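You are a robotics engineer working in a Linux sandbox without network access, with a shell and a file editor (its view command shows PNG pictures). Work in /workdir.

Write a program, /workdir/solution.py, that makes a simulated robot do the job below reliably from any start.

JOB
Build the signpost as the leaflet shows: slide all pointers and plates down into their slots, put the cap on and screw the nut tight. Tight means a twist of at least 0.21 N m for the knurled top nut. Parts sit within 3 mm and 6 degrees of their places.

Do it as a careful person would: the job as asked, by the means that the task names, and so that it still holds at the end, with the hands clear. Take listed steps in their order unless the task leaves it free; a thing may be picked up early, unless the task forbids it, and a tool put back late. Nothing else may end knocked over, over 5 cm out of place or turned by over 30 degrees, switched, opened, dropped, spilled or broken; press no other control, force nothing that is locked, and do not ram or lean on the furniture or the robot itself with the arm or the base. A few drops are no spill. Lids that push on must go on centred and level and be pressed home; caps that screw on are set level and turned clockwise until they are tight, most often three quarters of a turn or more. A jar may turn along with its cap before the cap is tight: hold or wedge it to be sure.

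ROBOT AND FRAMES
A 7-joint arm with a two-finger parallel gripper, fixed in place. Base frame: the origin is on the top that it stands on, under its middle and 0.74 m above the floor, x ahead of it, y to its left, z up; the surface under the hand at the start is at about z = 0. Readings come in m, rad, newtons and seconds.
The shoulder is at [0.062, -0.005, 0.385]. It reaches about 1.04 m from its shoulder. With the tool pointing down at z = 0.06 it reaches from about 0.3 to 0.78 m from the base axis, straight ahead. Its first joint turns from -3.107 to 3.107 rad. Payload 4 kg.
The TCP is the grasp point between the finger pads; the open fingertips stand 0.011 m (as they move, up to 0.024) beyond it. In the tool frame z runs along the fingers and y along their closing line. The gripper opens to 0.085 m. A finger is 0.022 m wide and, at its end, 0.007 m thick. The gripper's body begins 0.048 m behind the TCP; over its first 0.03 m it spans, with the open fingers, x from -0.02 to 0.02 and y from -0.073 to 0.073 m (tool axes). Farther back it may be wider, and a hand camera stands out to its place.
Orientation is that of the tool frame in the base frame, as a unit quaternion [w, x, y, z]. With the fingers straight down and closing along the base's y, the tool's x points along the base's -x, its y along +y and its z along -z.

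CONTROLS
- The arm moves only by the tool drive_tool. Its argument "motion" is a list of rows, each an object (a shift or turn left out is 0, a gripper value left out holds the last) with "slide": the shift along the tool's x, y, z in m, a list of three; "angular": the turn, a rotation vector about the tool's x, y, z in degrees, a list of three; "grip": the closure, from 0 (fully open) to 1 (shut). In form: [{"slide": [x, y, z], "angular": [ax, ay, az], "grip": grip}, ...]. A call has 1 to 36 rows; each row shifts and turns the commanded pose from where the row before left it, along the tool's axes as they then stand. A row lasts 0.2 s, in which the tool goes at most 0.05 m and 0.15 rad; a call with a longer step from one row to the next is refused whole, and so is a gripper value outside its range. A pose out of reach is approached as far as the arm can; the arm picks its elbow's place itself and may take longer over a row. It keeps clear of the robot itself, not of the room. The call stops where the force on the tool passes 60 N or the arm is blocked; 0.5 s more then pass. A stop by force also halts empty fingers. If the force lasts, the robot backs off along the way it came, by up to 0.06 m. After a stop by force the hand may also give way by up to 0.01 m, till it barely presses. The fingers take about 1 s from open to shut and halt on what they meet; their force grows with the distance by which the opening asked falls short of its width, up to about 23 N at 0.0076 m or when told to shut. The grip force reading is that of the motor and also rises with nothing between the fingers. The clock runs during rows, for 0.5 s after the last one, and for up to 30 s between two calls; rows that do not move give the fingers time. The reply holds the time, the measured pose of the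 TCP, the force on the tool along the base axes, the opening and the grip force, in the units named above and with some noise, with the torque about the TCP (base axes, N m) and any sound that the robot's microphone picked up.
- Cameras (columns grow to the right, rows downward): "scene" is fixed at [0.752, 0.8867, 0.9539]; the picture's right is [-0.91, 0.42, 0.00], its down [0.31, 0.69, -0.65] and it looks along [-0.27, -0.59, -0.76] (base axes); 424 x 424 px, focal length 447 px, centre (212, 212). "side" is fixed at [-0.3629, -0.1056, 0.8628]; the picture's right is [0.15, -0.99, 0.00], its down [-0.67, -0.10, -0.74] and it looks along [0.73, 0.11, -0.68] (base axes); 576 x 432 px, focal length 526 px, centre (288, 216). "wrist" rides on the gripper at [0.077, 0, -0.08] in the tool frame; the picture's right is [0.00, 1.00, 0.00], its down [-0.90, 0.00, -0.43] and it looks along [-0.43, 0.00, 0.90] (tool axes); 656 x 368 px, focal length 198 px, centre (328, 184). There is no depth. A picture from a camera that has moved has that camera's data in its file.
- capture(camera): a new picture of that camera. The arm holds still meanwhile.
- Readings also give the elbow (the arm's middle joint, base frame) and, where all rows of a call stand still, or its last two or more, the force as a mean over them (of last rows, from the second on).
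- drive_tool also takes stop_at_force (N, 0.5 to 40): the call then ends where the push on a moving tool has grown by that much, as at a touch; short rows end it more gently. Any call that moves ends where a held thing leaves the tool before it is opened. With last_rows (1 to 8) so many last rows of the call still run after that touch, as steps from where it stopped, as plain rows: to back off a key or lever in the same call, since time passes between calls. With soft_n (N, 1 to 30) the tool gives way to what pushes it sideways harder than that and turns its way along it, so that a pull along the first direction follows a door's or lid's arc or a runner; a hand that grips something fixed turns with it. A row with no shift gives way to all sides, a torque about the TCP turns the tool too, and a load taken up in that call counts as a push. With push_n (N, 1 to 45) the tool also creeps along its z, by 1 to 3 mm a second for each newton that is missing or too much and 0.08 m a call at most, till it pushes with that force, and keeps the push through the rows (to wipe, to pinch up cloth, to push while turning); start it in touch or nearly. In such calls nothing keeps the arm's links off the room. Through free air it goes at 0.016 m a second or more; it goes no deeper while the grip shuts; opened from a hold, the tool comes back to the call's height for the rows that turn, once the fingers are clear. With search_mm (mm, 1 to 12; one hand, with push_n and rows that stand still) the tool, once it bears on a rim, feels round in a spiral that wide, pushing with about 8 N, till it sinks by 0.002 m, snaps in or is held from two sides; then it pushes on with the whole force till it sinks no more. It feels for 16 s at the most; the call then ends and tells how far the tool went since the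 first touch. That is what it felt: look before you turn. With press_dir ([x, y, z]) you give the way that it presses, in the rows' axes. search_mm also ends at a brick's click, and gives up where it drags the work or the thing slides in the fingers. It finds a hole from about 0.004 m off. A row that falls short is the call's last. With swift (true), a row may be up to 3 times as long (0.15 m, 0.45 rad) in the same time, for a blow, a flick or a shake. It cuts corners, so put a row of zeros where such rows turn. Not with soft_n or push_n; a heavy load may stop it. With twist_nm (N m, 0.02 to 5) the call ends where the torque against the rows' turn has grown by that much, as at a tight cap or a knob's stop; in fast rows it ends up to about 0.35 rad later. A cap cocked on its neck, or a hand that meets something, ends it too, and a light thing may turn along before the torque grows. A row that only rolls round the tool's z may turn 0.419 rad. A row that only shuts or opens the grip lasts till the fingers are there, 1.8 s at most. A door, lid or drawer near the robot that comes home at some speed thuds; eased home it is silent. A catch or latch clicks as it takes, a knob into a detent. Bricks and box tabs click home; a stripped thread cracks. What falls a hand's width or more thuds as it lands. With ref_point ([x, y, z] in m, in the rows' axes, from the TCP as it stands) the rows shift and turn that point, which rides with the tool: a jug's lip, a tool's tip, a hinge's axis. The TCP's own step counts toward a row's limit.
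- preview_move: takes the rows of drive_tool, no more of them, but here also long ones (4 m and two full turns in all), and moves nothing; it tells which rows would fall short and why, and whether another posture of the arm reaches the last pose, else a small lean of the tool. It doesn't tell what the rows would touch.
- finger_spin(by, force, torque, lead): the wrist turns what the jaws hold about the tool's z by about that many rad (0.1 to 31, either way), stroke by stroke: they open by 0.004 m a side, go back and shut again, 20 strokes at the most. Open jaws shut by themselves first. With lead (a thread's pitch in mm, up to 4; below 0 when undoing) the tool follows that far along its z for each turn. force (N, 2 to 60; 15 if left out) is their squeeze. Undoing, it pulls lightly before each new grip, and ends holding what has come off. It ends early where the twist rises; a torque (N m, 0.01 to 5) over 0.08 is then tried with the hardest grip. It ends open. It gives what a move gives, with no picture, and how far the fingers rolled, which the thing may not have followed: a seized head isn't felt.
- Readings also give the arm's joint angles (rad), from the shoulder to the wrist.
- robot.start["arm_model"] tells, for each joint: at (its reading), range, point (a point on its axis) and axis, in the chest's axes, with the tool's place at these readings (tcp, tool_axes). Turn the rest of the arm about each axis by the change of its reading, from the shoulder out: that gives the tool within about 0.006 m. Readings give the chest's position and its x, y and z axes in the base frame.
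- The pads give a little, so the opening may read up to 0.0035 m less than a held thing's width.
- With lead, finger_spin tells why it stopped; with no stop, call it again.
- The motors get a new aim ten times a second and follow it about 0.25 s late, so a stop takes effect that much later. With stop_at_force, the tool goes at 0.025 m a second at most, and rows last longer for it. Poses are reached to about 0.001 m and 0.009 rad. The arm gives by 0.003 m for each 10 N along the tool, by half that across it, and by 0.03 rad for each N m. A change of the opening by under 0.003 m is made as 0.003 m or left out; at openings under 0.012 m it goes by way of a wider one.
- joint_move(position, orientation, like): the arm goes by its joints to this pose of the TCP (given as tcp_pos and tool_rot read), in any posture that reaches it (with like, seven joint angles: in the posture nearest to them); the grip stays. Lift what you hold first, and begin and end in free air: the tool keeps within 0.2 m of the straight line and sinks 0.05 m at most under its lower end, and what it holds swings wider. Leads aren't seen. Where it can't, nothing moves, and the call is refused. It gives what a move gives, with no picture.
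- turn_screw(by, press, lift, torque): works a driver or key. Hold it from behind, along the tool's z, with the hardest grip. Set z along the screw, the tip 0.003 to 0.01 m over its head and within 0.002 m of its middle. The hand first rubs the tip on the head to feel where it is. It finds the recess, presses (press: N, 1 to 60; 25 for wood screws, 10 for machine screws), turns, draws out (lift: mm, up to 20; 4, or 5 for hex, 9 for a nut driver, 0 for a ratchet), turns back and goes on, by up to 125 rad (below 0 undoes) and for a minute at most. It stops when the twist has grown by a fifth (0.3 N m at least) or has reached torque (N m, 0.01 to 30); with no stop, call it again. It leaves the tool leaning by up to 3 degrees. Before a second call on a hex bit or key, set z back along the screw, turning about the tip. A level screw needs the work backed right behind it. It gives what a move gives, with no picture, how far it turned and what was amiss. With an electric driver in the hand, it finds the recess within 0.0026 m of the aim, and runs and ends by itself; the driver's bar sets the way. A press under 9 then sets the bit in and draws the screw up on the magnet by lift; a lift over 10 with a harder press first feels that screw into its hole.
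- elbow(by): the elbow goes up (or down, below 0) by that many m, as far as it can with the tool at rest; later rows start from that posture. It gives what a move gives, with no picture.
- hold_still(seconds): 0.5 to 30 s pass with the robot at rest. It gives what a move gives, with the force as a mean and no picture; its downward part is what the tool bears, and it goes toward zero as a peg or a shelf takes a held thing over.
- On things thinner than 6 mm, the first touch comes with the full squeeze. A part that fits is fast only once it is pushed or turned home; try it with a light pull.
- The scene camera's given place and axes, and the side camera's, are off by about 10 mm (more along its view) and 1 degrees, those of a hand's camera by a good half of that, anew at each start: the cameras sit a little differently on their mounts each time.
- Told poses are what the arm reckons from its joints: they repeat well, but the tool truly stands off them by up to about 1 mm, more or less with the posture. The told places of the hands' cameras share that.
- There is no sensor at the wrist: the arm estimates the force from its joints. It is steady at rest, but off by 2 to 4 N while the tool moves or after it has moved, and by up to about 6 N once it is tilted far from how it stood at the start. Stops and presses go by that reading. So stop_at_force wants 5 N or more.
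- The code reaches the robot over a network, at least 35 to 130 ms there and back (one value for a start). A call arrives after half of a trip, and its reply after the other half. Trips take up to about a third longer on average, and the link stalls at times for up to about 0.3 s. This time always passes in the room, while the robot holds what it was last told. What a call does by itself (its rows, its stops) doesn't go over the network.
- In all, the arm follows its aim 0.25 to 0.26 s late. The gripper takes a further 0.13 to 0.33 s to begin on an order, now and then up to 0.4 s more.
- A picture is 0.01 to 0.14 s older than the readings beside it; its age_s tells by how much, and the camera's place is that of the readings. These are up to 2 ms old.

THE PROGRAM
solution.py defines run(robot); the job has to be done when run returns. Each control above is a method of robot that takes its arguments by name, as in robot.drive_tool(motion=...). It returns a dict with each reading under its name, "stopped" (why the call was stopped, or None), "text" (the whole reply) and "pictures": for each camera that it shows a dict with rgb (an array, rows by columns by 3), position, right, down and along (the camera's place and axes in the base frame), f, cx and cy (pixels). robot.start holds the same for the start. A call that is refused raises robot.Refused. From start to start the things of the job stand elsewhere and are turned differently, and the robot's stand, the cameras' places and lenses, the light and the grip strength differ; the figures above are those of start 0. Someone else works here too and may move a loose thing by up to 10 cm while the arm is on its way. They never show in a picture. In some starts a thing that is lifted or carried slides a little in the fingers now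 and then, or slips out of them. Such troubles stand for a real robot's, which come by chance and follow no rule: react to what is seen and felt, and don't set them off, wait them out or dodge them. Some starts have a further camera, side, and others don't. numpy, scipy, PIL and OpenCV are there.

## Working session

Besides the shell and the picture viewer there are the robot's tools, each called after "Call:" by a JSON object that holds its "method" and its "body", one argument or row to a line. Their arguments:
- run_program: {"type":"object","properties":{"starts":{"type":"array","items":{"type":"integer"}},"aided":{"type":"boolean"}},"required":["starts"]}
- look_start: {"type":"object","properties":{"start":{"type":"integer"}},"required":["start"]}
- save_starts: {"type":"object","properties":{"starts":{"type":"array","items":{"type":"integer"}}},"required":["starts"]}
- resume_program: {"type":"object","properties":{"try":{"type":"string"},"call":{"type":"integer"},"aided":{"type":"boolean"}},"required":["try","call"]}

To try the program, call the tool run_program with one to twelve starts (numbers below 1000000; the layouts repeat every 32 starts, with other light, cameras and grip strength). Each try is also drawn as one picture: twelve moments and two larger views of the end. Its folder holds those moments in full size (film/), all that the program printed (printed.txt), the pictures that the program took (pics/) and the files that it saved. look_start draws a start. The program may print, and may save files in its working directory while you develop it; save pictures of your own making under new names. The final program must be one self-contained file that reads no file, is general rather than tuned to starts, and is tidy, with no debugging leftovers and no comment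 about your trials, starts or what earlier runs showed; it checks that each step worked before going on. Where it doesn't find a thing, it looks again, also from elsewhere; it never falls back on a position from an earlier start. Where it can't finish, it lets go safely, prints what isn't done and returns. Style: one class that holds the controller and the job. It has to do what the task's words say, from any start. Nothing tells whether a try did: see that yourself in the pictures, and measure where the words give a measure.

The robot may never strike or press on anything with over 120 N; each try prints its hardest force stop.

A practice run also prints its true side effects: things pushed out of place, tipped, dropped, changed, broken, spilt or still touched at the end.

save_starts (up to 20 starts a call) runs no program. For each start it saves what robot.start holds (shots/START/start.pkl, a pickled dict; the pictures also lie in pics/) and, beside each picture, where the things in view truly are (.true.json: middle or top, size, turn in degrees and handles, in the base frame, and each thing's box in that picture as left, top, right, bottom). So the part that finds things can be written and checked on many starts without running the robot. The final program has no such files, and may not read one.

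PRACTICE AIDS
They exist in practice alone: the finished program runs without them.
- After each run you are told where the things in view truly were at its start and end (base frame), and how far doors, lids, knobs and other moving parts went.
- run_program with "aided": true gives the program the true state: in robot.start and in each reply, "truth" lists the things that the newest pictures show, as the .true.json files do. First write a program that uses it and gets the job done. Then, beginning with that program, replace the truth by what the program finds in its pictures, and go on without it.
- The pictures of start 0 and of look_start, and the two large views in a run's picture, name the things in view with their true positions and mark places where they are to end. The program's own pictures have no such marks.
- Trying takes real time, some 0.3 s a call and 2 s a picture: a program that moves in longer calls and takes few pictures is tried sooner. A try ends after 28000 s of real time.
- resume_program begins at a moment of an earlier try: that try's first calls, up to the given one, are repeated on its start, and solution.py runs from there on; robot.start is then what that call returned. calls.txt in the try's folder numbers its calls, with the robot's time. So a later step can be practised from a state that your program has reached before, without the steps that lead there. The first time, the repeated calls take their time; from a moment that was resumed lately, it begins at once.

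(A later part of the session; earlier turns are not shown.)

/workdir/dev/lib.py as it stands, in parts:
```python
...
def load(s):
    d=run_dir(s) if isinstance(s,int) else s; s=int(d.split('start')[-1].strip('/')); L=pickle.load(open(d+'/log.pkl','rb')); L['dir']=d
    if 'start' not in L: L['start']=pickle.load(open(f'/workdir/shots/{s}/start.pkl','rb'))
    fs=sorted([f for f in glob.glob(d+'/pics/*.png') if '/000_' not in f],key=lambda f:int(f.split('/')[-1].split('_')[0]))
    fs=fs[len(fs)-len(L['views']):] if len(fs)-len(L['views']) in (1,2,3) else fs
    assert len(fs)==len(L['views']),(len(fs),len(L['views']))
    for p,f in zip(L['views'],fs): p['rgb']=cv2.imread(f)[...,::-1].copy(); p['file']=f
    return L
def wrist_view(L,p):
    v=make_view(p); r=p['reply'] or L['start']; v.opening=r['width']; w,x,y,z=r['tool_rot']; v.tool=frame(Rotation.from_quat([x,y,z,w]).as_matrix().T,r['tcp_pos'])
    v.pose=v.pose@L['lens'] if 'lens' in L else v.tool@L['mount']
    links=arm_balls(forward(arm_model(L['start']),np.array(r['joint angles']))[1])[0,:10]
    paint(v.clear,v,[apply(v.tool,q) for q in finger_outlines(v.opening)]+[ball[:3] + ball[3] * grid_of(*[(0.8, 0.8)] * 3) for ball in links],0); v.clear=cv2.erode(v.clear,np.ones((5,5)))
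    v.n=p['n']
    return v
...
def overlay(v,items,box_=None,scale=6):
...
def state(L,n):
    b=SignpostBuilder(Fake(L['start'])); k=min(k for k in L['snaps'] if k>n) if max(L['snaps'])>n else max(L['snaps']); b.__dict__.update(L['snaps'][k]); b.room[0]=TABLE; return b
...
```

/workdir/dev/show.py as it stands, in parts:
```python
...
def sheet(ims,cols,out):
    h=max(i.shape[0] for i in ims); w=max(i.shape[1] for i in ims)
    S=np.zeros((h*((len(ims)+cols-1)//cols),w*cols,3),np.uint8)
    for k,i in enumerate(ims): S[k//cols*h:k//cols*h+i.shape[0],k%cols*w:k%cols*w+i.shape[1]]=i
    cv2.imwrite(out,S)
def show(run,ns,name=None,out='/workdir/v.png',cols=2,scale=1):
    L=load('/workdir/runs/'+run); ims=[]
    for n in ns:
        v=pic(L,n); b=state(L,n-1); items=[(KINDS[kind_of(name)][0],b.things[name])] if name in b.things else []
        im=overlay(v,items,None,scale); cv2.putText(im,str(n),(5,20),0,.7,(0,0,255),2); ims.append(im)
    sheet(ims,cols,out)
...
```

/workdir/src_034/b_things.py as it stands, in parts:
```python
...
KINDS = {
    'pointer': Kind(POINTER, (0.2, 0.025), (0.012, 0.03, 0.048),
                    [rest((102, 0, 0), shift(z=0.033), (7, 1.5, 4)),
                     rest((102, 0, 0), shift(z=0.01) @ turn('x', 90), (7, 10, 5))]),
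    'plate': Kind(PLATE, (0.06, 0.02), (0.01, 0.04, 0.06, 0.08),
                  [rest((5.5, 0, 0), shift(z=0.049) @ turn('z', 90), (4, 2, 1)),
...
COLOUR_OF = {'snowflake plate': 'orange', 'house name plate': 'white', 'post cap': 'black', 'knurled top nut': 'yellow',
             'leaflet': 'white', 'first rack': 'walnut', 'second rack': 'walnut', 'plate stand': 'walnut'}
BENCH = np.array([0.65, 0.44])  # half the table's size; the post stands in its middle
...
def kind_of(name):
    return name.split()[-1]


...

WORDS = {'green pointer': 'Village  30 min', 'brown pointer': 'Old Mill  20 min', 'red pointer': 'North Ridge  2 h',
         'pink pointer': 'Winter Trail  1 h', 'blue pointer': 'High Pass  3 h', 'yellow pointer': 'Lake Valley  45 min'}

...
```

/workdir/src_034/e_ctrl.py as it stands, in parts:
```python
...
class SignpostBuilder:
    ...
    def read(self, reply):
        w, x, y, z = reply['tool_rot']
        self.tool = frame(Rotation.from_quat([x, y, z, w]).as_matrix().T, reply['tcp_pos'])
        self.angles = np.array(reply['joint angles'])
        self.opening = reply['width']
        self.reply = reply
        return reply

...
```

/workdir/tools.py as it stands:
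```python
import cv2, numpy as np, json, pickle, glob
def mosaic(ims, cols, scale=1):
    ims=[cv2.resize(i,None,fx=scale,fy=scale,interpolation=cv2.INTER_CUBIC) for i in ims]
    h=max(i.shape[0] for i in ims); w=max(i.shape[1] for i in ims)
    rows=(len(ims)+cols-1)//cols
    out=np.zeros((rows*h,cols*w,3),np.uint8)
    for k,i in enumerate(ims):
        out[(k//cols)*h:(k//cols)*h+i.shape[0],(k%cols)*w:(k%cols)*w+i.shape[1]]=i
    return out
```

```bash
cd /workdir && cat src/c_vision.py | sed -n 330,530p; cat dev/show.py
```

```text
    edges = np.average([edge_match(view, shape, pose, pose[None])[0] for view in views],
                       weights=[shown_size(view, shape, pose) + 1e-6 for view in views])
    return 0.5 * (contrast(views, shape, colour, pose, pose[None])[0] + edges)


def climb(score, about, own, sigma, chance):
    """The step for which the pose about @ step @ own scores best, from ever narrower random steps."""
    mean, spread = np.zeros(6), np.array(sigma, float)
    for _ in range(8):
        steps = mean + spread * chance.normal(size=(150, 6))
        steps[0] = mean
        value = score(about @ nudge(mean) @ own, about @ nudges(steps) @ own) - 0.004 * ((steps / sigma) ** 2).sum(1)
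        best = steps[np.argsort(value)[-15:]]
        mean, spread = best.mean(0), 0.7 * np.sqrt(((best - mean) ** 2).mean(0)) + 0.15 * spread
    return mean


def between_fingers(views, mount, name, grasped):
    """A held part's pose in the tool frame, given that in which it was grasped, and how well it matches. Between the
    pads it can only slide and pivot in their plane. The hand has moved between the views, so most of them share no
    edges but the part's."""
    kind = kind_of(name)
    shape, pads = FINE.get(kind, KINDS[kind].shape), shift(z=0.008)
    views = [SimpleNamespace(**{**vars(view), 'pose': mount}) for view in views]
    tensors = np.array([slopes(view) for view in views])
    median = (tensors[..., :1] + tensors[..., 2:]).argsort(0)[(len(views) - 1) // 2]
    steady = SimpleNamespace(**{**vars(views[0]), 'maps': {'slopes': np.take_along_axis(tensors, median[None], 0)[0]}})
    own, sight = inverse(pads) @ grasped, unit((grasped[:3, 3] - mount[:3, 3]) * [1, 0, 1])
    band = grid_of((0.008, 0.0004)) * np.r_[np.cross([0, 1, 0], sight), 0, 0, 0]
    pivots = np.radians(np.r_[-26:0:2, -1, 0, 1, 2:27:2]) if kind != 'nut' else [0]
    cells = np.array([(0, 0, z, 0, pivot, 0) for z in np.arange(-0.006, 0.028, 0.003) for pivot in pivots])
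    merits = np.concatenate([edge_match(steady, shape, pads @ nudge(cell) @ own, pads @ nudges(cell + band) @ own)
                             for cell in cells])
    steps, size, finds = (cells[:, None] + band).reshape(-1, 6), explained(steady, shape, grasped)[1], []
    for sigma, doubt in SLIPS if kind != 'nut' else SLIPS[:2]:
        left = merits - 0.01 * ((steps / sigma) ** 2).sum(1)
        for _ in range(4):
            start = steps[left.argmax()]
            left[(np.abs(steps - start) < [0.002, 1, 0.004, 1, 0.04, 1]).all(1)] = -np.inf
            pose = fit(shape, grasped, views, sigma, (1.5, 1.2, 1.2), about=pads, start=start)
            unlikely = doubt + 0.01 * ((step_of(inverse(pads) @ pose @ inverse(own)) / sigma) ** 2).sum()
            finds.append((0.25 + explained(steady, shape, pose)[0] / size - unlikely, pose))
    return best_of(finds)


def sites(views, name, post, count):
    """Places and headings on the table where the views show the thing's colour in about its size, best first."""
    _, (length, width), levels, _ = KINDS[kind_of(name)]
    cell = 0.005
    ground = np.dstack(np.meshgrid(*[np.arange(-half, half, cell) for half in BENCH]))
    found = seen = 0
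    for view in views:
        for level in levels:
            if level not in view.maps:
                view.maps[level] = project(view, apply(post, np.insert(ground, 2, level, axis=2))).astype(np.float32)
            found = found + lookup(shade(view, colour_of(name)), view.maps[level])
            seen = seen + lookup(view.clear, view.maps[level])
    plan = found / (seen + 0.5)
    reach = int((np.hypot(length, width) / 2 + 0.03) / cell)
    x, y = np.meshgrid(*[np.arange(-reach, reach + 1) * cell] * 2)
    headings, votes = np.arange(0, 180, 10), []
    for angle in np.radians(headings):
        out = np.maximum(np.abs(x * np.cos(angle) + y * np.sin(angle)) - length / 2,
                         np.abs(y * np.cos(angle) - x * np.sin(angle)) - width / 2)
        inner, outer = out < 0, (out > 0.012) & (out < 0.03)
        votes.append(cv2.filter2D(plan, -1, inner / inner.sum() - outer / outer.sum(), borderType=cv2.BORDER_CONSTANT))
    votes, found = np.array(votes), []
    for _ in range(count):
        k, row, column = np.unravel_index(votes.argmax(), votes.shape)
        if votes[k, row, column] < max(0.03, 0.25 * found[0][1] if found else 0):
            break
        found.append((post @ shift(*ground[row, column]) @ turn('z', headings[k]), votes[k, row, column]))
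        votes[:, np.linalg.norm(ground - ground[row, column], axis=2) < 0.25 * length + 0.02] = 0
    return [site for site, _ in found]


def hole_shown(views, pose):
    """How clearly the views that face the nut's underside show a dark hole in it, each from -1 to 1."""
    marks, total = apply(pose, np.vstack([np.zeros(3), lathe([(7.5, 0)], 8)[0]])), 0
    for view in views:
        facing = -unit(apply(inverse(pose), view.pose[:3, 3]))[2]
        middle, *ring = lookup(tints(view), project(view, marks))[:, 2]
        total += ramp(facing, 0.2, 0.5) * np.clip(4 * (min(ring) - middle), -1, 1)
    return total


def polish(views, name, pose):
    """The thing's pose on the edges near this pose, and its likeness there."""
    shape, _, _, rests = KINDS[kind_of(name)]
    near = best_views(views, shape, pose, 5)
    if not near:
        return 0, pose
    way = max(rests, key=lambda way: abs(0.01 + way.pose[2, :3] @ pose[2, :3]))
    sigma = np.r_[0.008, 0.008, way.sigma[0], [way.sigma[1:].max()] * 2, 0.1]
    pose = fit(shape, pose, near[:3], sigma, (4, 3, 2, 1.5), about=shift(*apply(pose, way.middle)))
    sunk = max(0, -0.003 - apply(pose, np.vstack(shape.corners))[:, 2].min())
    score = likeness(near, shape, colour_of(name), pose) - 25 * sunk - 0.03 * (way is not rests[0])
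    return score + (0.15 * hole_shown(near, pose) / len(near) if shape is NUT else 0), pose


def place_at(views, name, site, chance):
    """The thing's likeliest pose near a site, and its likeness there."""
    shape, (length, width), _, rests = KINDS[kind_of(name)]
    colour, tries = colour_of(name), []
    for way, degrees in [(way, degrees) for way in rests for degrees in way.headings]:
        about = site @ turn('z', degrees) @ shift(*apply(way.pose, way.middle))
        own = inverse(about) @ site @ turn('z', degrees) @ way.pose
        near = best_views(views, shape, about @ own, 5)
        if near:
            sigma = np.r_[0.006 + 0.08 * length, 0.008 + 0.3 * width, way.sigma, 0.08 + (0.003 + 0.1 * width) / length]
            step = climb(lambda pose, poses: contrast(near, shape, colour, pose, poses), about, own, sigma, chance)
            tries += [polish(near, name, about @ nudge(step) @ turn('z', off) @ own) for off in (0, -8, 8)]
    score, pose = best_of(tries)
    if pose is not None and shape is NUT:
        others = [turn('z', degrees) @ way.pose for way in rests for degrees in way.headings]
        return best_of(tries + [polish(views, name, shift(*middle_of(name, pose)[:2]) @ other) for other in others])
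    if pose is None or kind_of(name) not in ALIKE:
        return score, pose
    tries = [polish(views, name, pose @ other) for other in ALIKE[kind_of(name)]]
    near = best_views(views, shape, pose, 3)
    edges = np.array([sum(explained(view, FINE[kind_of(name)], pose)[0] for view in near) for _, pose in tries])
    return tries[np.argmax([score for score, _ in tries] + 0.3 * edges / max(edges.max(), 1))]


def propped(views, name, pose, chance):
    """The part's likeliest pose near this one if it leans or lies on something, and its likeness there."""
    shape, (length, _), _, _ = KINDS[kind_of(name)]
    near, middle, tries = best_views(views, shape, pose, 3), shift(*middle_of(name, pose)), []
    about = shift(z=0.008) @ middle @ turn('z', heading(pose) * (shape is POINTER))
    pitch = min(1, 0.07 / length)               # a long thing slopes less along its length

    def score(pose, poses):
        edges = np.mean([edge_match(view, shape, pose, poses) for view in near], 0)
        return contrast(near, shape, colour_of(name), pose, poses) + edges
    for side, tilt in product(np.radians(range(0, 360, 45)), (0.25, 0.7)):
        own = spin(tilt * np.array([np.cos(side), pitch * np.sin(side), 0])) @ inverse(about) @ shift(z=0.008) @ pose
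        step = climb(score, about, own, np.array([0.005, 0.005, 0.007, 0.2, 0.2 * pitch, 0.25 * pitch]), chance)
        tries.append(polish(near, name, about @ nudge(step) @ own))
    return best_of(tries)


def best_of(finds):
    return max(finds, key=lambda found: found[0], default=(0, None))


def without(views, shape, pose, outside=False):
    """The views with this shape blanked out, or all that lies outside it."""
    cut = []
    for view in views:
        mask = paint(np.zeros(view.clear.shape, np.uint8), view, [apply(pose, c) for c in shape.corners], 1)
        keep = 1 - cv2.dilate(1 - mask if outside else mask, np.ones((3, 3)))
        tints(view)
        maps = {key: image for key, image in view.maps.items() if key == 'tints' or not isinstance(key, str)}
        cut.append(SimpleNamespace(**{**vars(view), 'clear': view.clear * keep, 'maps': maps}))
    return cut


def legibility(views, name, pose):
    """For each view that shows a pointer at this pose: how well its words match the right way up and upside down."""
    words = np.zeros((60, 520), np.uint8)
    cv2.putText(words, WORDS[name], (10, 40), cv2.FONT_HERSHEY_SIMPLEX, 1.2, 255, 4, cv2.LINE_AA)
    left, _, width, _ = cv2.boundingRect(words)
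    patterns = [cv2.GaussianBlur(cv2.resize(words[:, left:left + width].astype(np.float32), size,
                                            interpolation=cv2.INTER_AREA), (0, 0), 2)
                for size in product((276, 284, 292), (46, 53, 60))]
    matches = [(0, 0)]
    for view in best_views(views, POINTER, pose, 3):
        side = 1 if apply(inverse(pose), view.pose[:3, 3])[1] > 0 else -1
        x, z = np.meshgrid(np.arange(25, 188, 0.5)[::-side], np.arange(18, -18, -0.5))
        pixels = project(view, apply(pose, np.dstack([x, np.full(x.shape, 2 * side), z]) / 1000))
        face = lookup(view.rgb, pixels)[..., 1]
        ink = (face - np.median(face)) * lookup(view.clear, pixels) * (-1 if name == 'yellow pointer' else 1)
        matches.append([max(cv2.matchTemplate(ink[::way, ::way].copy(), pattern, cv2.TM_CCOEFF_NORMED).max()
                            for pattern in patterns) for way in (1, -1)])
    return np.array(matches)


def recess_lead(view, pose):
    """How much better a view from close by shows the cap's recess and hole at this pose than with it turned over."""
    eye = apply(inverse(pose), view.pose[:3, 3])
    this_way, other_way = (explained(view, CAP_MARKS, way)[0] for way in (pose, turned_over('post cap', pose)))
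    return (this_way - other_way) * ramp(abs(unit(eye)[2]), 0.2, 0.5) * (np.linalg.norm(eye) < 0.33)


def top_heaviness(views, pose):
    """How much bolder the house name plate's top line is than its bottom line, as far as the views show its face."""
    y, z = np.meshgrid(np.arange(-26, 26, 0.5), np.arange(15, 27))
    lead = 0
    for view in best_views(views, PLATE, pose, 3):
        if unit(apply(inverse(pose), view.pose[:3, 3]))[0] > 0.3:
            lines = [np.dstack([np.full(y.shape, 11), y, way * z]) / 1000 for way in (1, -1)]
            pixels = project(view, apply(pose, lines))
            top, bottom = lookup(tints(view), pixels)[..., 2].std(2).mean(1)
            lead += (top - bottom) * (lookup(view.clear, pixels).min() > 0.99)
    return lead
exec(open('/workdir/dev/lib.py').read())
def sheet(ims,cols,out):
    h=max(i.shape[0] for i in ims); w=max(i.shape[1] for i in ims)
    S=np.zeros((h*((len(ims)+cols-1)//cols),w*cols,3),np.uint8)
    for k,i in enumerate(ims): S[k//cols*h:k//cols*h+i.shape[0],k%cols*w:k%cols*w+i.shape[1]]=i
    cv2.imwrite(out,S)
def show(run,ns,name=None,out='/workdir/v.png',cols=2,scale=1):
    L=load('/workdir/runs/'+run); ims=[]
    for n in ns:
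        v=pic(L,n); b=state(L,n-1); items=[(KINDS[kind_of(name)][0],b.things[name])] if name in b.things else []
        im=overlay(v,items,None,scale); cv2.putText(im,str(n),(5,20),0,.7,(0,0,255),2); ims.append(im)
    sheet(ims,cols,out)
def caps(run,a,b):
    L=pickle.load(open('/workdir/runs/'+run+'/log.pkl','rb')); return [p['n'] for p in L['views'] if a<=p['n']<=b]
def crops(L,ns,name,half=70,scale=2,shade_of=None,fitted=True):
    ims=[]
    for n in ns:
        p=[p for p in L['views'] if p['n']==n][0]; b=state(L,n); L['mount']=b.mount; v=wrist_view(L,p)
        t=[t for t in p['truth'] or [] if t['name']==name]
        if not t: continue
        c=project(v,np.array(t[0]['centre'])).astype(int); c=np.clip(c,half,[656-half,368-half]); bx=(c[0]-half,c[1]-half,c[0]+half,c[1]+half)
        im=overlay(v,[(KINDS[kind_of(name)][0],b.things[name])] if fitted and name in b.things else [],bx,scale); cv2.putText(im,str(n),(5,20),0,.6,(0,0,255),2); ims.append(im)
        if shade_of:
            m=shade(v,shade_of)[bx[1]:bx[3],bx[0]:bx[2]]; ims.append(cv2.cvtColor(cv2.resize((m*255).clip(0,255).astype(np.uint8),None,fx=scale,fy=scale),cv2.COLOR_GRAY2BGR))
            print(n,np.median(tints(v)[c[1]-6:c[1]+6,c[0]-12:c[0]+12].reshape(-1,3),0).round(2))
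    return ims
```

```bash
cd /workdir && export OMP_NUM_THREADS=1 OPENBLAS_NUM_THREADS=1 && cat > tmp/a115.py <<'E'
exec(open('dev/lib.py').read())
L=load('runs/052_start115')
ns=[p['n'] for p in L['views'] if 756<=p['n']<=880]
print(ns)
for p in L['views']:
    if 756<=p['n']<=910:
        r=p['reply']; t={x['name']:x for x in (p.get('truth') or r.get('truth') or [])}
        print(p['n'], [(k[:6],np.round(t[k]['centre'],3).tolist(),t[k].get('yaw')) for k in ('yellow pointer','plate stand','snowflake plate') if k in t])
E
python tmp/a115.py
```

```text
[759, 761, 763, 771, 773, 777, 786, 789, 792, 798, 800, 804, 810, 812, 816, 823, 825, 830, 836, 838, 843, 849, 851, 856, 862, 864, 868, 877, 879]
759 [('yellow', [0.535, 0.027, 0.068], -150.0), ('plate ', [0.458, 0.072, 0.024], 31.0), ('snowfl', [0.522, 0.053, 0.012], 121.0)]
761 [('yellow', [0.564, 0.004, 0.076], -150.0), ('plate ', [0.458, 0.072, 0.024], 31.0), ('snowfl', [0.522, 0.053, 0.012], 121.0)]
763 [('yellow', [0.505, 0.051, 0.077], -150.0), ('plate ', [0.458, 0.072, 0.024], 31.0), ('snowfl', [0.522, 0.053, 0.012], 121.0)]
771 [('yellow', [0.57, 0.009, 0.009], -103.0), ('plate ', [0.459, 0.072, 0.024], 31.0), ('snowfl', [0.522, 0.053, 0.012], 121.0)]
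773 [('yellow', [0.57, 0.009, 0.009], -103.0), ('plate ', [0.459, 0.072, 0.024], 31.0), ('snowfl', [0.522, 0.053, 0.012], 121.0)]
777 [('yellow', [0.57, 0.009, 0.009], -103.0), ('plate ', [0.459, 0.072, 0.024], 31.0), ('snowfl', [0.522, 0.053, 0.012], 121.0)]
786 [('yellow', [0.402, -0.013, 0.012], -155.0), ('plate ', [0.455, 0.076, 0.021], 29.0), ('snowfl', [0.522, 0.053, 0.006], 120.0)]
789 [('yellow', [0.402, -0.013, 0.012], -155.0), ('plate ', [0.455, 0.076, 0.021], 29.0), ('snowfl', [0.522, 0.053, 0.006], 120.0)]
792 [('yellow', [0.402, -0.013, 0.012], -155.0), ('plate ', [0.455, 0.076, 0.021], 29.0), ('snowfl', [0.522, 0.053, 0.006], 120.0)]
798 [('yellow', [0.402, -0.013, 0.012], -155.0), ('plate ', [0.455, 0.077, 0.021], 28.0), ('snowfl', [0.522, 0.053, 0.006], 120.0)]
800 [('yellow', [0.402, -0.013, 0.012], -155.0), ('plate ', [0.455, 0.077, 0.021], 28.0), ('snowfl', [0.522, 0.053, 0.006], 120.0)]
804 [('yellow', [0.402, -0.013, 0.012], -155.0), ('plate ', [0.455, 0.077, 0.021], 28.0), ('snowfl', [0.522, 0.053, 0.006], 120.0)]
810 [('yellow', [0.402, -0.013, 0.012], -155.0), ('plate ', [0.455, 0.077, 0.021], 28.0), ('snowfl', [0.522, 0.053, 0.006], 120.0)]
812 [('yellow', [0.402, -0.013, 0.012], -155.0), ('plate ', [0.455, 0.077, 0.021], 28.0), ('snowfl', [0.522, 0.053, 0.006], 120.0)]
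816 [('yellow', [0.402, -0.013, 0.012], -155.0), ('plate ', [0.455, 0.077, 0.021], 28.0), ('snowfl', [0.522, 0.053, 0.006], 120.0)]
823 [('yellow', [0.402, -0.013, 0.012], -155.0), ('plate ', [0.454, 0.078, 0.021], 28.0), ('snowfl', [0.522, 0.053, 0.006], 120.0)]
825 [('yellow', [0.402, -0.013, 0.012], -155.0), ('plate ', [0.454, 0.078, 0.021], 28.0), ('snowfl', [0.522, 0.053, 0.006], 120.0)]
830 [('yellow', [0.402, -0.013, 0.012], -155.0), ('plate ', [0.454, 0.078, 0.021], 28.0), ('snowfl', [0.522, 0.053, 0.006], 120.0)]
836 [('yellow', [0.402, -0.013, 0.012], -155.0), ('plate ', [0.454, 0.078, 0.021], 28.0), ('snowfl', [0.522, 0.053, 0.006], 120.0)]
838 [('yellow', [0.402, -0.013, 0.012], -155.0), ('plate ', [0.454, 0.078, 0.021], 28.0), ('snowfl', [0.522, 0.053, 0.006], 120.0)]
843 [('yellow', [0.402, -0.013, 0.012], -155.0), ('plate ', [0.454, 0.078, 0.021], 28.0), ('snowfl', [0.522, 0.053, 0.006], 120.0)]
849 [('yellow', [0.402, -0.013, 0.012], -155.0), ('plate ', [0.454, 0.079, 0.021], 28.0), ('snowfl', [0.522, 0.053, 0.006], 120.0)]
851 [('yellow', [0.402, -0.013, 0.012], -155.0), ('plate ', [0.454, 0.079, 0.021], 28.0), ('snowfl', [0.522, 0.053, 0.006], 120.0)]
856 [('yellow', [0.402, -0.013, 0.012], -155.0), ('plate ', [0.454, 0.079, 0.021], 28.0), ('snowfl', [0.522, 0.053, 0.006], 120.0)]
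862 [('yellow', [0.402, -0.013, 0.012], -155.0), ('plate ', [0.455, 0.077, 0.019], 23.0), ('snowfl', [0.522, 0.053, 0.006], -59.0)]
864 [('yellow', [0.402, -0.013, 0.012], -155.0), ('plate ', [0.455, 0.077, 0.019], 23.0), ('snowfl', [0.522, 0.053, 0.006], -59.0)]
868 [('yellow', [0.402, -0.013, 0.012], -155.0), ('plate ', [0.455, 0.077, 0.019], 23.0), ('snowfl', [0.522, 0.053, 0.006], -59.0)]
877 [('yellow', [0.393, -0.012, 0.011], -154.0), ('plate ', [0.455, 0.077, 0.019], 23.0), ('snowfl', [0.522, 0.053, 0.006], -59.0)]
879 [('yellow', [0.393, -0.012, 0.011], -154.0), ('plate ', [0.455, 0.077, 0.019], 23.0), ('snowfl', [0.522, 0.053, 0.006], -59.0)]
883 [('yellow', [0.393, -0.012, 0.011], -154.0), ('plate ', [0.455, 0.077, 0.019], 23.0), ('snowfl', [0.522, 0.053, 0.006], -59.0)]
892 [('yellow', [0.326, -0.254, 0.15], 132.0), ('plate ', [0.455, 0.077, 0.019], 23.0), ('snowfl', [0.522, 0.053, 0.006], -59.0)]
894 [('yellow', [0.326, -0.289, 0.172], 124.0), ('plate ', [0.455, 0.077, 0.019], 23.0), ('snowfl', [0.522, 0.053, 0.006], -59.0)]
896 [('yellow', [0.325, -0.219, 0.144], 133.0), ('plate ', [0.455, 0.077, 0.019], 23.0), ('snowfl', [0.522, 0.053, 0.006], -59.0)]
907 [('yellow', [0.32, -0.254, 0.103], -179.0), ('plate ', [0.455, 0.077, 0.019], 23.0), ('snowfl', [0.522, 0.053, 0.006], -59.0)]
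909 [('yellow', [0.32, -0.254, 0.103], -179.0), ('plate ', [0.455, 0.077, 0.019], 23.0), ('snowfl', [0.522, 0.053, 0.006], -59.0)]
```

```bash
cd /workdir && export OMP_NUM_THREADS=1 OPENBLAS_NUM_THREADS=1 && cat > tmp/a115b.py <<'E'
exec(open('dev/lib.py').read())
L=load('runs/052_start115')
last=None
for p in L['views']:
    r=p['reply']; t={x['name']:x for x in (p.get('truth') or r.get('truth') or [])}
    s=[(k[:6],np.round(t[k]['centre'],3).tolist(),t[k].get('yaw')) for k in ('plate stand','snowflake plate','house name plate') if k in t]
    if len(s)==3 and s!=last:
        print(p['n'],s); last=s
E
python tmp/a115b.py; cat > tmp/s.py <<'E'
exec(open('dev/show.py').read())
L=load('runs/052_start115')
ns=[165,167,171,181,184,196,199,207,210]
print([p['n'] for p in L['views'] if 160<p['n']<235])
E
python tmp/s.py
```

```text
4 [('plate ', [0.447, 0.134, 0.013], 38.0), ('snowfl', [0.483, 0.161, 0.051], -52.0), ('house ', [0.412, 0.106, 0.051], -52.0)]
199 [('plate ', [0.455, 0.078, 0.025], 30.0), ('snowfl', [0.515, 0.066, 0.015], 120.0), ('house ', [0.42, 0.005, 0.016], 134.0)]
574 [('plate ', [0.458, 0.072, 0.024], 31.0), ('snowfl', [0.522, 0.053, 0.013], 121.0), ('house ', [0.424, -0.005, 0.013], 139.0)]
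606 [('plate ', [0.458, 0.072, 0.024], 31.0), ('snowfl', [0.522, 0.053, 0.013], 121.0), ('house ', [0.424, -0.006, 0.013], 139.0)]
706 [('plate ', [0.458, 0.072, 0.024], 31.0), ('snowfl', [0.522, 0.053, 0.012], 121.0), ('house ', [0.424, -0.006, 0.013], 139.0)]
771 [('plate ', [0.459, 0.072, 0.024], 31.0), ('snowfl', [0.522, 0.053, 0.012], 121.0), ('house ', [0.425, -0.006, 0.013], 140.0)]
786 [('plate ', [0.455, 0.076, 0.021], 29.0), ('snowfl', [0.522, 0.053, 0.006], 120.0), ('house ', [0.423, -0.005, 0.006], 16.0)]
798 [('plate ', [0.455, 0.077, 0.021], 28.0), ('snowfl', [0.522, 0.053, 0.006], 120.0), ('house ', [0.423, -0.005, 0.006], 16.0)]
823 [('plate ', [0.454, 0.078, 0.021], 28.0), ('snowfl', [0.522, 0.053, 0.006], 120.0), ('house ', [0.423, -0.005, 0.006], 16.0)]
849 [('plate ', [0.454, 0.079, 0.021], 28.0), ('snowfl', [0.522, 0.053, 0.006], 120.0), ('house ', [0.423, -0.005, 0.006], 16.0)]
862 [('plate ', [0.455, 0.077, 0.019], 23.0), ('snowfl', [0.522, 0.053, 0.006], -59.0), ('house ', [0.423, -0.005, 0.006], 16.0)]
877 [('plate ', [0.455, 0.077, 0.019], 23.0), ('snowfl', [0.522, 0.053, 0.006], -59.0), ('house ', [0.423, -0.005, 0.006], -7.0)]
892 [('plate ', [0.455, 0.077, 0.019], 23.0), ('snowfl', [0.522, 0.053, 0.006], -59.0), ('house ', [0.423, -0.005, 0.006], -42.0)]
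[161, 163, 167, 173, 181, 184, 189, 197, 199, 201, 209, 211, 215, 217, 221, 224, 226, 229, 232, 234]
```

```bash
cd /workdir && export OMP_NUM_THREADS=1 OPENBLAS_NUM_THREADS=1 && cat > tmp/s.py <<'E'
exec(open('dev/show.py').read())
L=load('runs/052_start115')
ims=[]
for n in [167,173,184,189,197,199]:
    p=[p for p in L['views'] if p['n']==n][0]; b=state(L,n); L['mount']=b.mount; v=wrist_view(L,p)
    items=[(KINDS[kind_of(k)][0],b.things[k]) for k in ('brown pointer','plate stand','snowflake plate','house name plate','first rack','second rack','pink pointer') if k in b.things]
    im=overlay(v,items,None,1); cv2.putText(im,str(n),(5,20),0,.7,(0,0,255),2); ims.append(im)
sheet(ims,2,'v.png')
print(L.keys())
E
python tmp/s.py; sed -n 165,206p runs/052_start115/calls.txt | tr '\n' ';'; cat dev/debug.py | head -150
```

```text
dict_keys(['views', 'post', 'mount', 'truth', 'snaps', 'start', 'dir'])
165 366.5 s joint_move;166 368.6 s joint_move;167 368.7 s capture;168 372.4 s drive_tool;169 374.3 s joint_move;170 376.9 s joint_move;171 379.5 s joint_move;172 382.1 s joint_move;173 382.1 s capture;174 383.6 s drive_tool;175 386.4 s drive_tool;176 387.8 s drive_tool;177 390.1 s drive_tool;178 393.4 s joint_move;179 395.4 s drive_tool;180 404.9 s joint_move;181 405.0 s capture;182 408.1 s joint_move;183 410.8 s joint_move;184 410.9 s capture;185 414.7 s drive_tool;186 416.4 s joint_move;187 420.8 s joint_move;188 422.1 s joint_move;189 422.2 s capture;190 423.5 s drive_tool;191 426.3 s drive_tool;192 427.5 s drive_tool;193 429.9 s drive_tool;194 433.0 s joint_move;195 439.1 s joint_move;196 440.4 s joint_move;197 440.4 s capture;198 441.8 s drive_tool;199 441.9 s capture;200 443.2 s drive_tool;201 443.3 s capture;202 444.4 s drive_tool;203 445.7 s drive_tool;204 447.8 s drive_tool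;205 449.6 s drive_tool;206 458.5 s joint_move;

# ======== dev only
import pickle, time
LOG=[]
T0=time.time()
NOTES=open('notes.txt','w')
def note(*a): print('[%4.0f|%4.0f]'%(LAST.get('clock',0),time.time()-T0),*a,file=NOTES,flush=True)
LAST={}
class Spy:
    def __init__(s,r): s.r=r; s.start=r.start; s.Refused=r.Refused; s.n=0; s.truth={t['name']:t for t in r.start.get('truth',[])}
    def __getattr__(s,name):
        def call(**k):
            try: rep=getattr(s.r,name)(**k)
            except s.r.Refused as e:
                note('REFUSED',name,e,'from',np.round(LAST['joint angles'],2),'to',np.round(k.get('like',[0]),2),np.round(k.get('position',[0]),3)); raise
            s.n+=1
            if 'clock' in rep: LAST.update(rep)
            if name=='joint_move' and not rep.get('stopped') and np.abs(np.array(rep['joint angles'])-k['like']).max()>.12: note('call',s.n,'POSTURE',np.round(k['like'],2),np.round(rep['joint angles'],2))
            for t in rep.get('truth',[]): s.truth[t['name']]=t
            if name=='capture':
                p=dict(list(rep['pictures'].values())[0]); p['cam']=k['camera']; p['n']=s.n; p['truth']=rep.get('truth'); p['reply']={a:b for a,b in LAST.items() if a not in('pictures','truth','text')}
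                p['rgb']=None; LOG.append(p)
            if rep.get('sound') or 'sound' in rep.get('text',''): note('call',s.n,'SOUND',[l for l in rep['text'].split('\n') if 'sound' in l])
            if rep.get('stopped'): note('call',s.n,name,'STOPPED',rep['stopped'])
            return rep
        return call
def save(extra):
    pickle.dump({'views':LOG,**extra},open('log.pkl','wb'))

def angle_between(a,b): return np.degrees(np.arccos(np.clip(np.dot(a,b),-1,1)))
```

View /workdir/v.png

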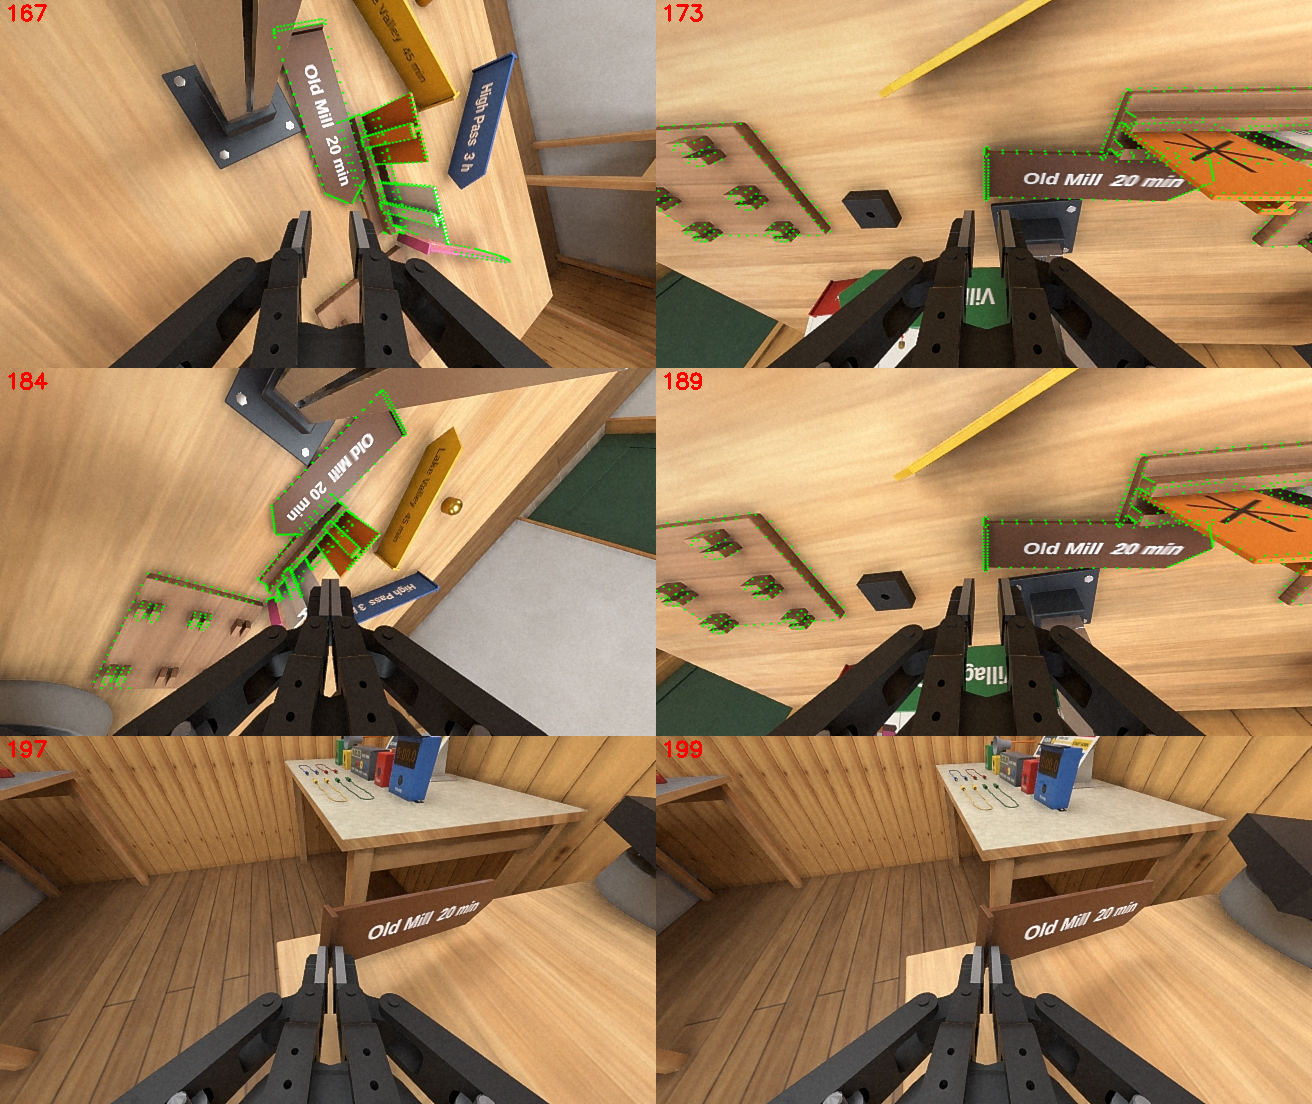

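```bash
cd /workdir && grep -A3 -E 'picked \(.* T\)' runs/*/notes.txt | grep -v '^--' | grep -v '   \.' | cut -c1-220 | head -120; cat dev/trace.py | head -120
```

```text
runs/023_start19/notes.txt:[ 473| 760] 214  picked (x2 z0 l0* T) last [0.61, 1, 0.66]
runs/023_start19/notes.txt-[ 477| 770] call 215 joint_move STOPPED the held thing left the tool; the commanded pose is now the measured one
runs/023_start19/notes.txt-[ 477| 770] 215 SETBACK the arm stopped: the held thing left the tool; the commanded pose is now the measured one @ attempt build fetch park go_to_best travel swing
runs/023_start19/notes.txt-[ 494| 802] 221 locate brown pointer d[-4 -1 -1] yaw-2 tilt85/86 0.57 0.58/0.82
runs/023_start19/notes.txt:[ 561| 886] 249  picked (x2 z0 l0* T) last [0.6, 1, 0.67]
runs/023_start19/notes.txt-[ 570| 909] call 250 joint_move STOPPED the held thing left the tool; the commanded pose is now the measured one
runs/023_start19/notes.txt-[ 570| 909] 250 SETBACK the arm stopped: the held thing left the tool; the commanded pose is now the measured one @ attempt build fetch park go_to_best travel swing
runs/023_start19/notes.txt-[ 588| 941] 256 locate brown pointer d[-3 -1 -1] yaw-2 tilt85/85 0.56 0.59/0.83
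runs/023_start20/notes.txt:[ 340| 557] 162  picked (x2 z0 l-0* T) last [0.63, 1, 0.46]
runs/023_start20/notes.txt-[ 344| 564] call 163 joint_move STOPPED the held thing left the tool; the commanded pose is now the measured one
runs/023_start20/notes.txt-[ 344| 564] 163 SETBACK the arm stopped: the held thing left the tool; the commanded pose is now the measured one @ attempt build fetch park go_to_best travel swing
runs/023_start20/notes.txt-[ 372| 603] 173 locate red pointer d[0 0 1] yaw-0 tilt81/82 0.64 0.71/0.46
runs/029_start18/notes.txt:[ 324| 758] 140  picked (x2 z0 l0* T) last [0.7, 1, 0.66]
runs/029_start18/notes.txt-[ 336| 786] call 146 drive_tool STOPPED stopped in row 3: the held thing left the tool; the commanded pose is now the measured one
runs/029_start18/notes.txt-[ 336| 786] 146 SETBACK the arm stopped: stopped in row 3: the held thing left the tool; the commanded pose is now the measured one @ attempt build fetch park gauge move
runs/029_start18/notes.txt-[ 354| 820] 152 locate red pointer d[-1  0 -1] yaw-0 tilt0/0 0.84 0.79/0.57
runs/029_start18/notes.txt:[ 617|1251] 300  picked (x2 z0 l0* T) last [0.77, 1, 0.72]
runs/029_start18/notes.txt-[ 622|1262] call 301 joint_move STOPPED the held thing left the tool; the commanded pose is now the measured one
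runs/029_start18/notes.txt-[ 622|1262] 301 SETBACK the arm stopped: the held thing left the tool; the commanded pose is now the measured one @ attempt build fetch park go_to_best travel swing
runs/029_start18/notes.txt-[ 640|1293] 308 locate blue pointer d[ 0 -1 -1] yaw0 tilt89/89 0.78 0.51/0.73
runs/029_start18/notes.txt:[ 662|1321] 318  picked (x2 z0 l0* T) last [0.78, 1, 0.73]
runs/029_start18/notes.txt-[ 666|1331] call 319 joint_move STOPPED the held thing left the tool; the commanded pose is now the measured one
runs/029_start18/notes.txt-[ 666|1331] 319 SETBACK the arm stopped: the held thing left the tool; the commanded pose is now the measured one @ attempt build fetch park go_to_best travel swing
runs/029_start18/notes.txt-[ 682|1361] 326 locate blue pointer d[ 0 -1 -1] yaw-0 tilt98/97 0.76 0.50/0.70
runs/029_start18/notes.txt:[ 702|1387] 334  picked (x2 z0 l0* T) last [0.8, 1, 0.75]
runs/029_start18/notes.txt-[ 715|1414] call 337 joint_move STOPPED the held thing left the tool; the commanded pose is now the measured one
runs/029_start18/notes.txt-[ 715|1414] 337 SETBACK the arm stopped: the held thing left the tool; the commanded pose is now the measured one @ attempt build fetch park go_to_best travel swing
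runs/029_start18/notes.txt-[ 741|1466] 347 locate blue pointer d[ 1 -1 -1] yaw-1 tilt90/90 0.77 0.50/0.74
runs/029_start18/notes.txt:[ 997|1848] 459  picked (x2 z0 l-0* T) last [0.77, 1, 0.72]
runs/029_start18/notes.txt-[1005|1864] 466  gauge (x2 z0 l-0* T) w 0.0038 [-2.3 -0.  18.1 -0.1  0.5  0.1] d[-1  0 -8] yaw-0 tilt89/90 m 0.4
runs/029_start18/notes.txt-[1013|1877] 471  let go
runs/029_start18/notes.txt-[1013|1877] 471  parked
runs/029_start19/notes.txt:[ 331| 797] 152  picked (x2 z0 l0* T) last [0.62, 1, 0.68]
runs/029_start19/notes.txt-[ 345| 828] 162  gauge (x2 z0 l0* T) w 0.0044 [-0.2  0.   0.4  0.   0.1 -0. ] d[20 20 11] yaw-16 tilt0/8 m 0.07
runs/029_start19/notes.txt-[ 351| 836] call 165 drive_tool STOPPED stopped in row 8: the force on the tool changed by as much as was asked; the commanded pose now lies on the row's line, as far along as the tool got
runs/029_start19/notes.txt-[ 354| 840] 167  let go
runs/030_start49/notes.txt:[1026|1673] 553  picked (x2 z0 l0* T) last [0.72, 1, 0.56]
runs/030_start49/notes.txt-[1029|1679] call 554 joint_move STOPPED the held thing left the tool; the commanded pose is now the measured one
runs/030_start49/notes.txt-[1029|1679] 554 SETBACK the arm stopped: the held thing left the tool @ build fetch park go_to_best travel swing
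runs/030_start49/notes.txt-[1060|1721] 567 locate blue pointer d[-1  0 -1] yaw-0 tilt89/90 0.81 0.71/0.49
runs/030_start49/notes.txt:[1079|1741] 577  picked (x2 z0 l0* T) last [0.84, 1, 0.8]
runs/030_start49/notes.txt-[1083|1747] call 578 joint_move STOPPED the held thing left the tool; the commanded pose is now the measured one
runs/030_start49/notes.txt-[1083|1747] 578 SETBACK the arm stopped: the held thing left the tool @ build fetch park go_to_best travel swing
runs/030_start49/notes.txt-[1098|1768] 586 locate blue pointer d[-1  0  0] yaw-0 tilt78/79 0.81 0.73/0.50
runs/052_start111/notes.txt:[ 394| 747] 174  picked (x2 z0 l0* T) last [0.57, 1, 0.74]
runs/052_start111/notes.txt-[ 394| 766] 174   explored 3
runs/052_start111/notes.txt-[ 416| 802] 184  gauge (x2 z0 l0* T) w 0.0039 [0.6 0.  1.6 0.  0.1 0. ] d[ 4 -4 26] yaw-1 tilt90/91 m 0.12
runs/052_start111/notes.txt-[ 422| 810] call 187 drive_tool STOPPED stopped in row 7: the force on the tool changed by as much as was asked; the commanded pose now lies on the row's line, as far along as the tool got
runs/052_start112/notes.txt:[ 630|1112] 310  picked (x2 z0 l0* T) last [0.67, 1, 0.84]
runs/052_start112/notes.txt-[ 645|1138] 319  gauge (x2 z0 l0* T) w 0.0046 [-0.4  0.   0.9  0.  -0.  -0. ] d[23  4  9] yaw-12 tilt0/5 m 0.14
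runs/052_start112/notes.txt-[ 651|1145] call 322 drive_tool STOPPED stopped in row 8: the force on the tool changed by as much as was asked; the commanded pose now lies on the row's line, as far along as the tool got
runs/052_start112/notes.txt-[ 654|1148] 324  let go
runs/052_start113/notes.txt:[ 559|1005] 288  picked (x2 z0 l0* T) last [0.82, 1, 0.79]
runs/052_start113/notes.txt-[ 572|1028] 297  gauge (x2 z0 l0* T) w 0.0044 [ 0.2  0.   0.  -0.  -0.1 -0. ] d[-5  8 23] yaw3 tilt90/89 m 0.1
runs/052_start113/notes.txt-[ 578|1037] call 300 drive_tool STOPPED stopped in row 8: the force on the tool changed by as much as was asked; the commanded pose now lies on the row's line, as far along as the tool got
runs/052_start113/notes.txt-[ 581|1039] 302  let go
runs/052_start115/notes.txt:[ 390| 773] 177  picked (x2 z0 l0* T) last [0.64, 1, 0.74]
runs/052_start115/notes.txt-[ 393| 784] call 178 joint_move STOPPED the held thing left the tool; the commanded pose is now the measured one
runs/052_start115/notes.txt-[ 393| 784] 178 SETBACK the arm stopped: the held thing left the tool @ build fetch park go_to_best travel swing
runs/052_start115/notes.txt-[ 411| 815] 184 locate brown pointer d[-1  0 -1] yaw0 tilt81/81 0.56 0.55/0.79
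runs/052_start115/notes.txt:[ 430| 836] 193  picked (x2 z0 l0* T) last [0.69, 1, 0.78]
runs/052_start115/notes.txt-[ 444| 863] 202  gauge (x2 z0 l0* T) w 0.004 [ 0.2  0.   1.1  0.   0.1 -0. ] d[30 32 16] yaw-24 tilt0/10 m 0.05
runs/052_start115/notes.txt-[ 448| 867] call 204 drive_tool STOPPED stopped in row 7: the held thing left the tool; the commanded pose is now the measured one
runs/052_start115/notes.txt-[ 448| 867] 204 SETBACK the brown pointer is not in the hand @ build fetch park check_grip
import traceback
np.set_printoptions(suppress=True,linewidth=200)
def mm(step): return np.round(np.array(step)*[1e3,1e3,1e3,57.3,57.3,57.3],1)
def mid_true(n,P): return apply(P,{'pointer':[.1025,0,0],'plate':[.0055,0,0],'cap':[0,0,.008],'nut':[0,0,.0125],'rack':[0,0,.014],'stand':[0,0,.013],'leaflet':[0,0,.1325]}[kind_of(n)])
def versus(b,n,P):
    t=b.robot.truth.get(n)
    if P is None: return 'None'
    if t is None: return str((mid_true(n,P)*1000).round())
    per={'cap':90,'nut':1e-9,'stand':180}.get(kind_of(n),360)
    return 'd%s yaw%.0f tilt%.0f/%s'%(((mid_true(n,P)-t['centre'])*1000).round().astype(int),(heading(P)-t['yaw']+per/2)%per-per/2,angle_between(P[:3,2],UP),t['tilt'])
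def hs(kind,h):
    H=HOLDS[kind]; g=H.grip[h]; z=-g[:3,2]
    return '(x%.0f z%.0f l%.0f%s%s%s)'%(g[0,3]*1000,g[2,3]*1000,np.degrees(np.arctan2(z[0],np.hypot(z[1],z[2]))),'' if H.fits[h] else '*',' edge' if kind=='pointer' and H.width[h]>.01 else ' T' if H.width[h]<.0039 else '',' tip' if H.tipped[h,2,2]<1 else '')
def wrap(name,after):
    f=getattr(SignpostBuilder,name)
    def g(b,*a,**k):
        r=f(b,*a,**k)
        try: after(b,r,*a,**k)
        except Exception: note(traceback.format_exc())
        return r
    setattr(SignpostBuilder,name,g)
def snap(b):
    return {k:(dict(v) if isinstance(v,dict) else list(v) if isinstance(v,list) else v) for k,v in vars(b).items() if k in('post','mount','things','done','held','on_post','in_hand','grasped','hold','room','aim','tool','angles','opening')}
SNAPS={}
NOMINAL=frame([[0,1,0],[-.903,0,-.4297],[-.4297,0,.903]],[.077,0,-.08])
wrap('find_post',lambda b,r:note(b.robot.n,'post',b.post[:2,3].round(4),round(heading(b.post),1),'lens',mm(step_of(inverse(NOMINAL)@b.mount))))
wrap('refine_post',lambda b,r,v:note(b.robot.n,'post',b.post[:2,3].round(4),round(heading(b.post),1),'lens',mm(step_of(inverse(NOMINAL)@b.mount))))
SC={}; RU={}
_ru=legibility
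def legibility(v,n,P):
    r=_ru(v,n,P); RU[n]='%.2f/%.2f'%tuple(r.max(0)); return r
wrap('search',lambda b,r,n,v,**k:SC.__setitem__(n,round(float(r[0]),2)))
def off(b,n):
    t=b.robot.truth.get(n); P=b.things.get(n)
    return P is None or SC[n]<.45 or (t is not None and np.abs(mid_true(n,P)-t['centre']).max()>.012)
wrap('survey',lambda b,r,v,names:note(b.robot.n,'survey',*['| '+n[:5]+' %.2f '%SC[n]+versus(b,n,b.things.get(n)) for n in names if len(names)==1 or off(b,n)]))
wrap('press_down',lambda b,r,n,h:note(b.robot.n,'PRESSED',n,h))
wrap('screw',lambda b,r,h:note(b.robot.n,' screw',r))
wrap('locate',lambda b,r,n:note(b.robot.n,'locate',n,versus(b,n,b.things.get(n)),SC[n],RU.get(n,'')))
wrap('gauge',lambda b,r:note(b.robot.n,' gauge',hs(kind_of(b.held),b.hold),'w',b.opening,mm(step_of(b.in_hand@HOLDS[kind_of(b.held)].grip[b.hold])),versus(b,b.held,b.tool@b.in_hand),'m',*MATCH) or MATCH.clear())
MATCH=[]
_bf=between_fingers
def between_fingers(*a):
    r=_bf(*a); MATCH.append(round(r[0],2)); return r
wrap('let_go',lambda b,r,P:note(b.robot.n,' let go'))
wrap('height_on_post',lambda b,r,n:note(b.robot.n,'height',n,r and round(r*1000),versus(b,n,b.post@seat_of(n))))
IN=[None]
_feel=SignpostBuilder.feel_in
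def feel(b,seat,depth):
    IN[0]=seat; IN[1:]=[[]]
    try: return _feel(b,seat,depth)
    finally:
        IN[0]=None; note(b.robot.n,'  steps',len(IN[1]),'sight',*SIGHT); SIGHT.clear()
        for l in IN[1]: print('         .',l,file=NOTES)
SignpostBuilder.feel_in=feel
SIGHT=[]
wrap('sight_post',lambda b,r,v:SIGHT.append((r@(b.post@IN[0])[:3,:3]*1000).round(1)[:2]))
def stepped(b,r):
    if IN[0] is None: return
    foot=shift(z=UNDERSIDE[kind_of(b.held)]); G=b.post@shift(z=rise_of(b.held))@IN[0]@foot
    IN[1].append('%d %s lag%s F%s'%(b.robot.n,mm(step_of(inverse(G)@b.tool@b.in_hand@foot)),((b.tool[:3,3]-b.aim[:3,3])@G[:3,:3]*1000).round(1),(np.array(b.reply['force'])@G[:3,:3]).round(1)))
wrap('check_grip',stepped)
_rec=SignpostBuilder.recover
def rec(b):
    import sys; e=sys.exc_info()[1]
    note(b.robot.n,'SETBACK',str(e).replace('; the commanded pose is now the measured one',''),'@',' '.join(f.name for f in traceback.extract_tb(e.__traceback__) if f.name not in('g','feel','attempt'))); _rec(b)
SignpostBuilder.recover=rec
wrap('explore',lambda b,r,*a:note(b.robot.n,'  explored',r and len(r)))
wrap('drag',lambda b,r,n:note(b.robot.n,'DRAGGED',n,b.things[n][:3,3].round(3)))
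wrap('park',lambda b,r:note(b.robot.n,' parked'))
wrap('in_the_way',lambda b,r,n:r and note(b.robot.n,'in the way of',n,':',r))
_read=SignpostBuilder.read
def read_(b,reply):
    SNAPS[getattr(b.robot,'n',0)]=snap(b); return _read(b,reply)
SignpostBuilder.read=read_
def finish(b):
    save({'post':b.post,'mount':b.mount,'truth':b.robot.truth,'snaps':SNAPS,'start':{k:v for k,v in b.robot.start.items() if k not in('pictures','truth')}}); note('end',len(b.done))

_lk=likeness
def likeness(v,sh,c,P):
    r=_lk(v,sh,c,P); LK[:]=[round(float(r),2),len(v),round(float(edge_match(v[0],sh,P,P[None])[0]),2) if len(v)==1 else None]; return r
LK=[]
wrap('pick',lambda b,r,n,v,e:note(b.robot.n,' picked',hs(kind_of(n),b.hold),'last',LK))
```

```bash
cd /workdir && export OMP_NUM_THREADS=1 OPENBLAS_NUM_THREADS=1 && ls runs/023_start19 runs/029_start18 runs/030_start49 | head -30; cat > tmp/s.py <<'E'
exec(open('dev/show.py').read())
ims=[]
for run,n,name in [('052_start111',174,0),('052_start112',310,0),('052_start113',288,0),('029_start19',152,0),('029_start18',140,0),('029_start18',300,0),('030_start49',553,0),('023_start20',162,0)]:
    L=load('runs/'+run)
    m=[p['n'] for p in L['views'] if p['n']<n][-2]
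    p=[p for p in L['views'] if p['n']==m][0]; b=state(L,m); L['mount']=b.mount; v=wrist_view(L,p)
    im=overlay(v,[],None,1); cv2.putText(im,run+' '+str(m),(5,20),0,.7,(0,0,255),2); ims.append(im)
sheet(ims,2,'v.png')
E
python tmp/s.py
```

```text
runs/023_start19:
calls.txt
film
film.png
log.pkl
notes.txt
pics
printed.txt
solution.py

runs/029_start18:
calls.txt
film
film.png
log.pkl
notes.txt
pics
printed.txt
solution.py

runs/030_start49:
calls.txt
film
film.png
log.pkl
notes.txt
pics
printed.txt
solution.py
```

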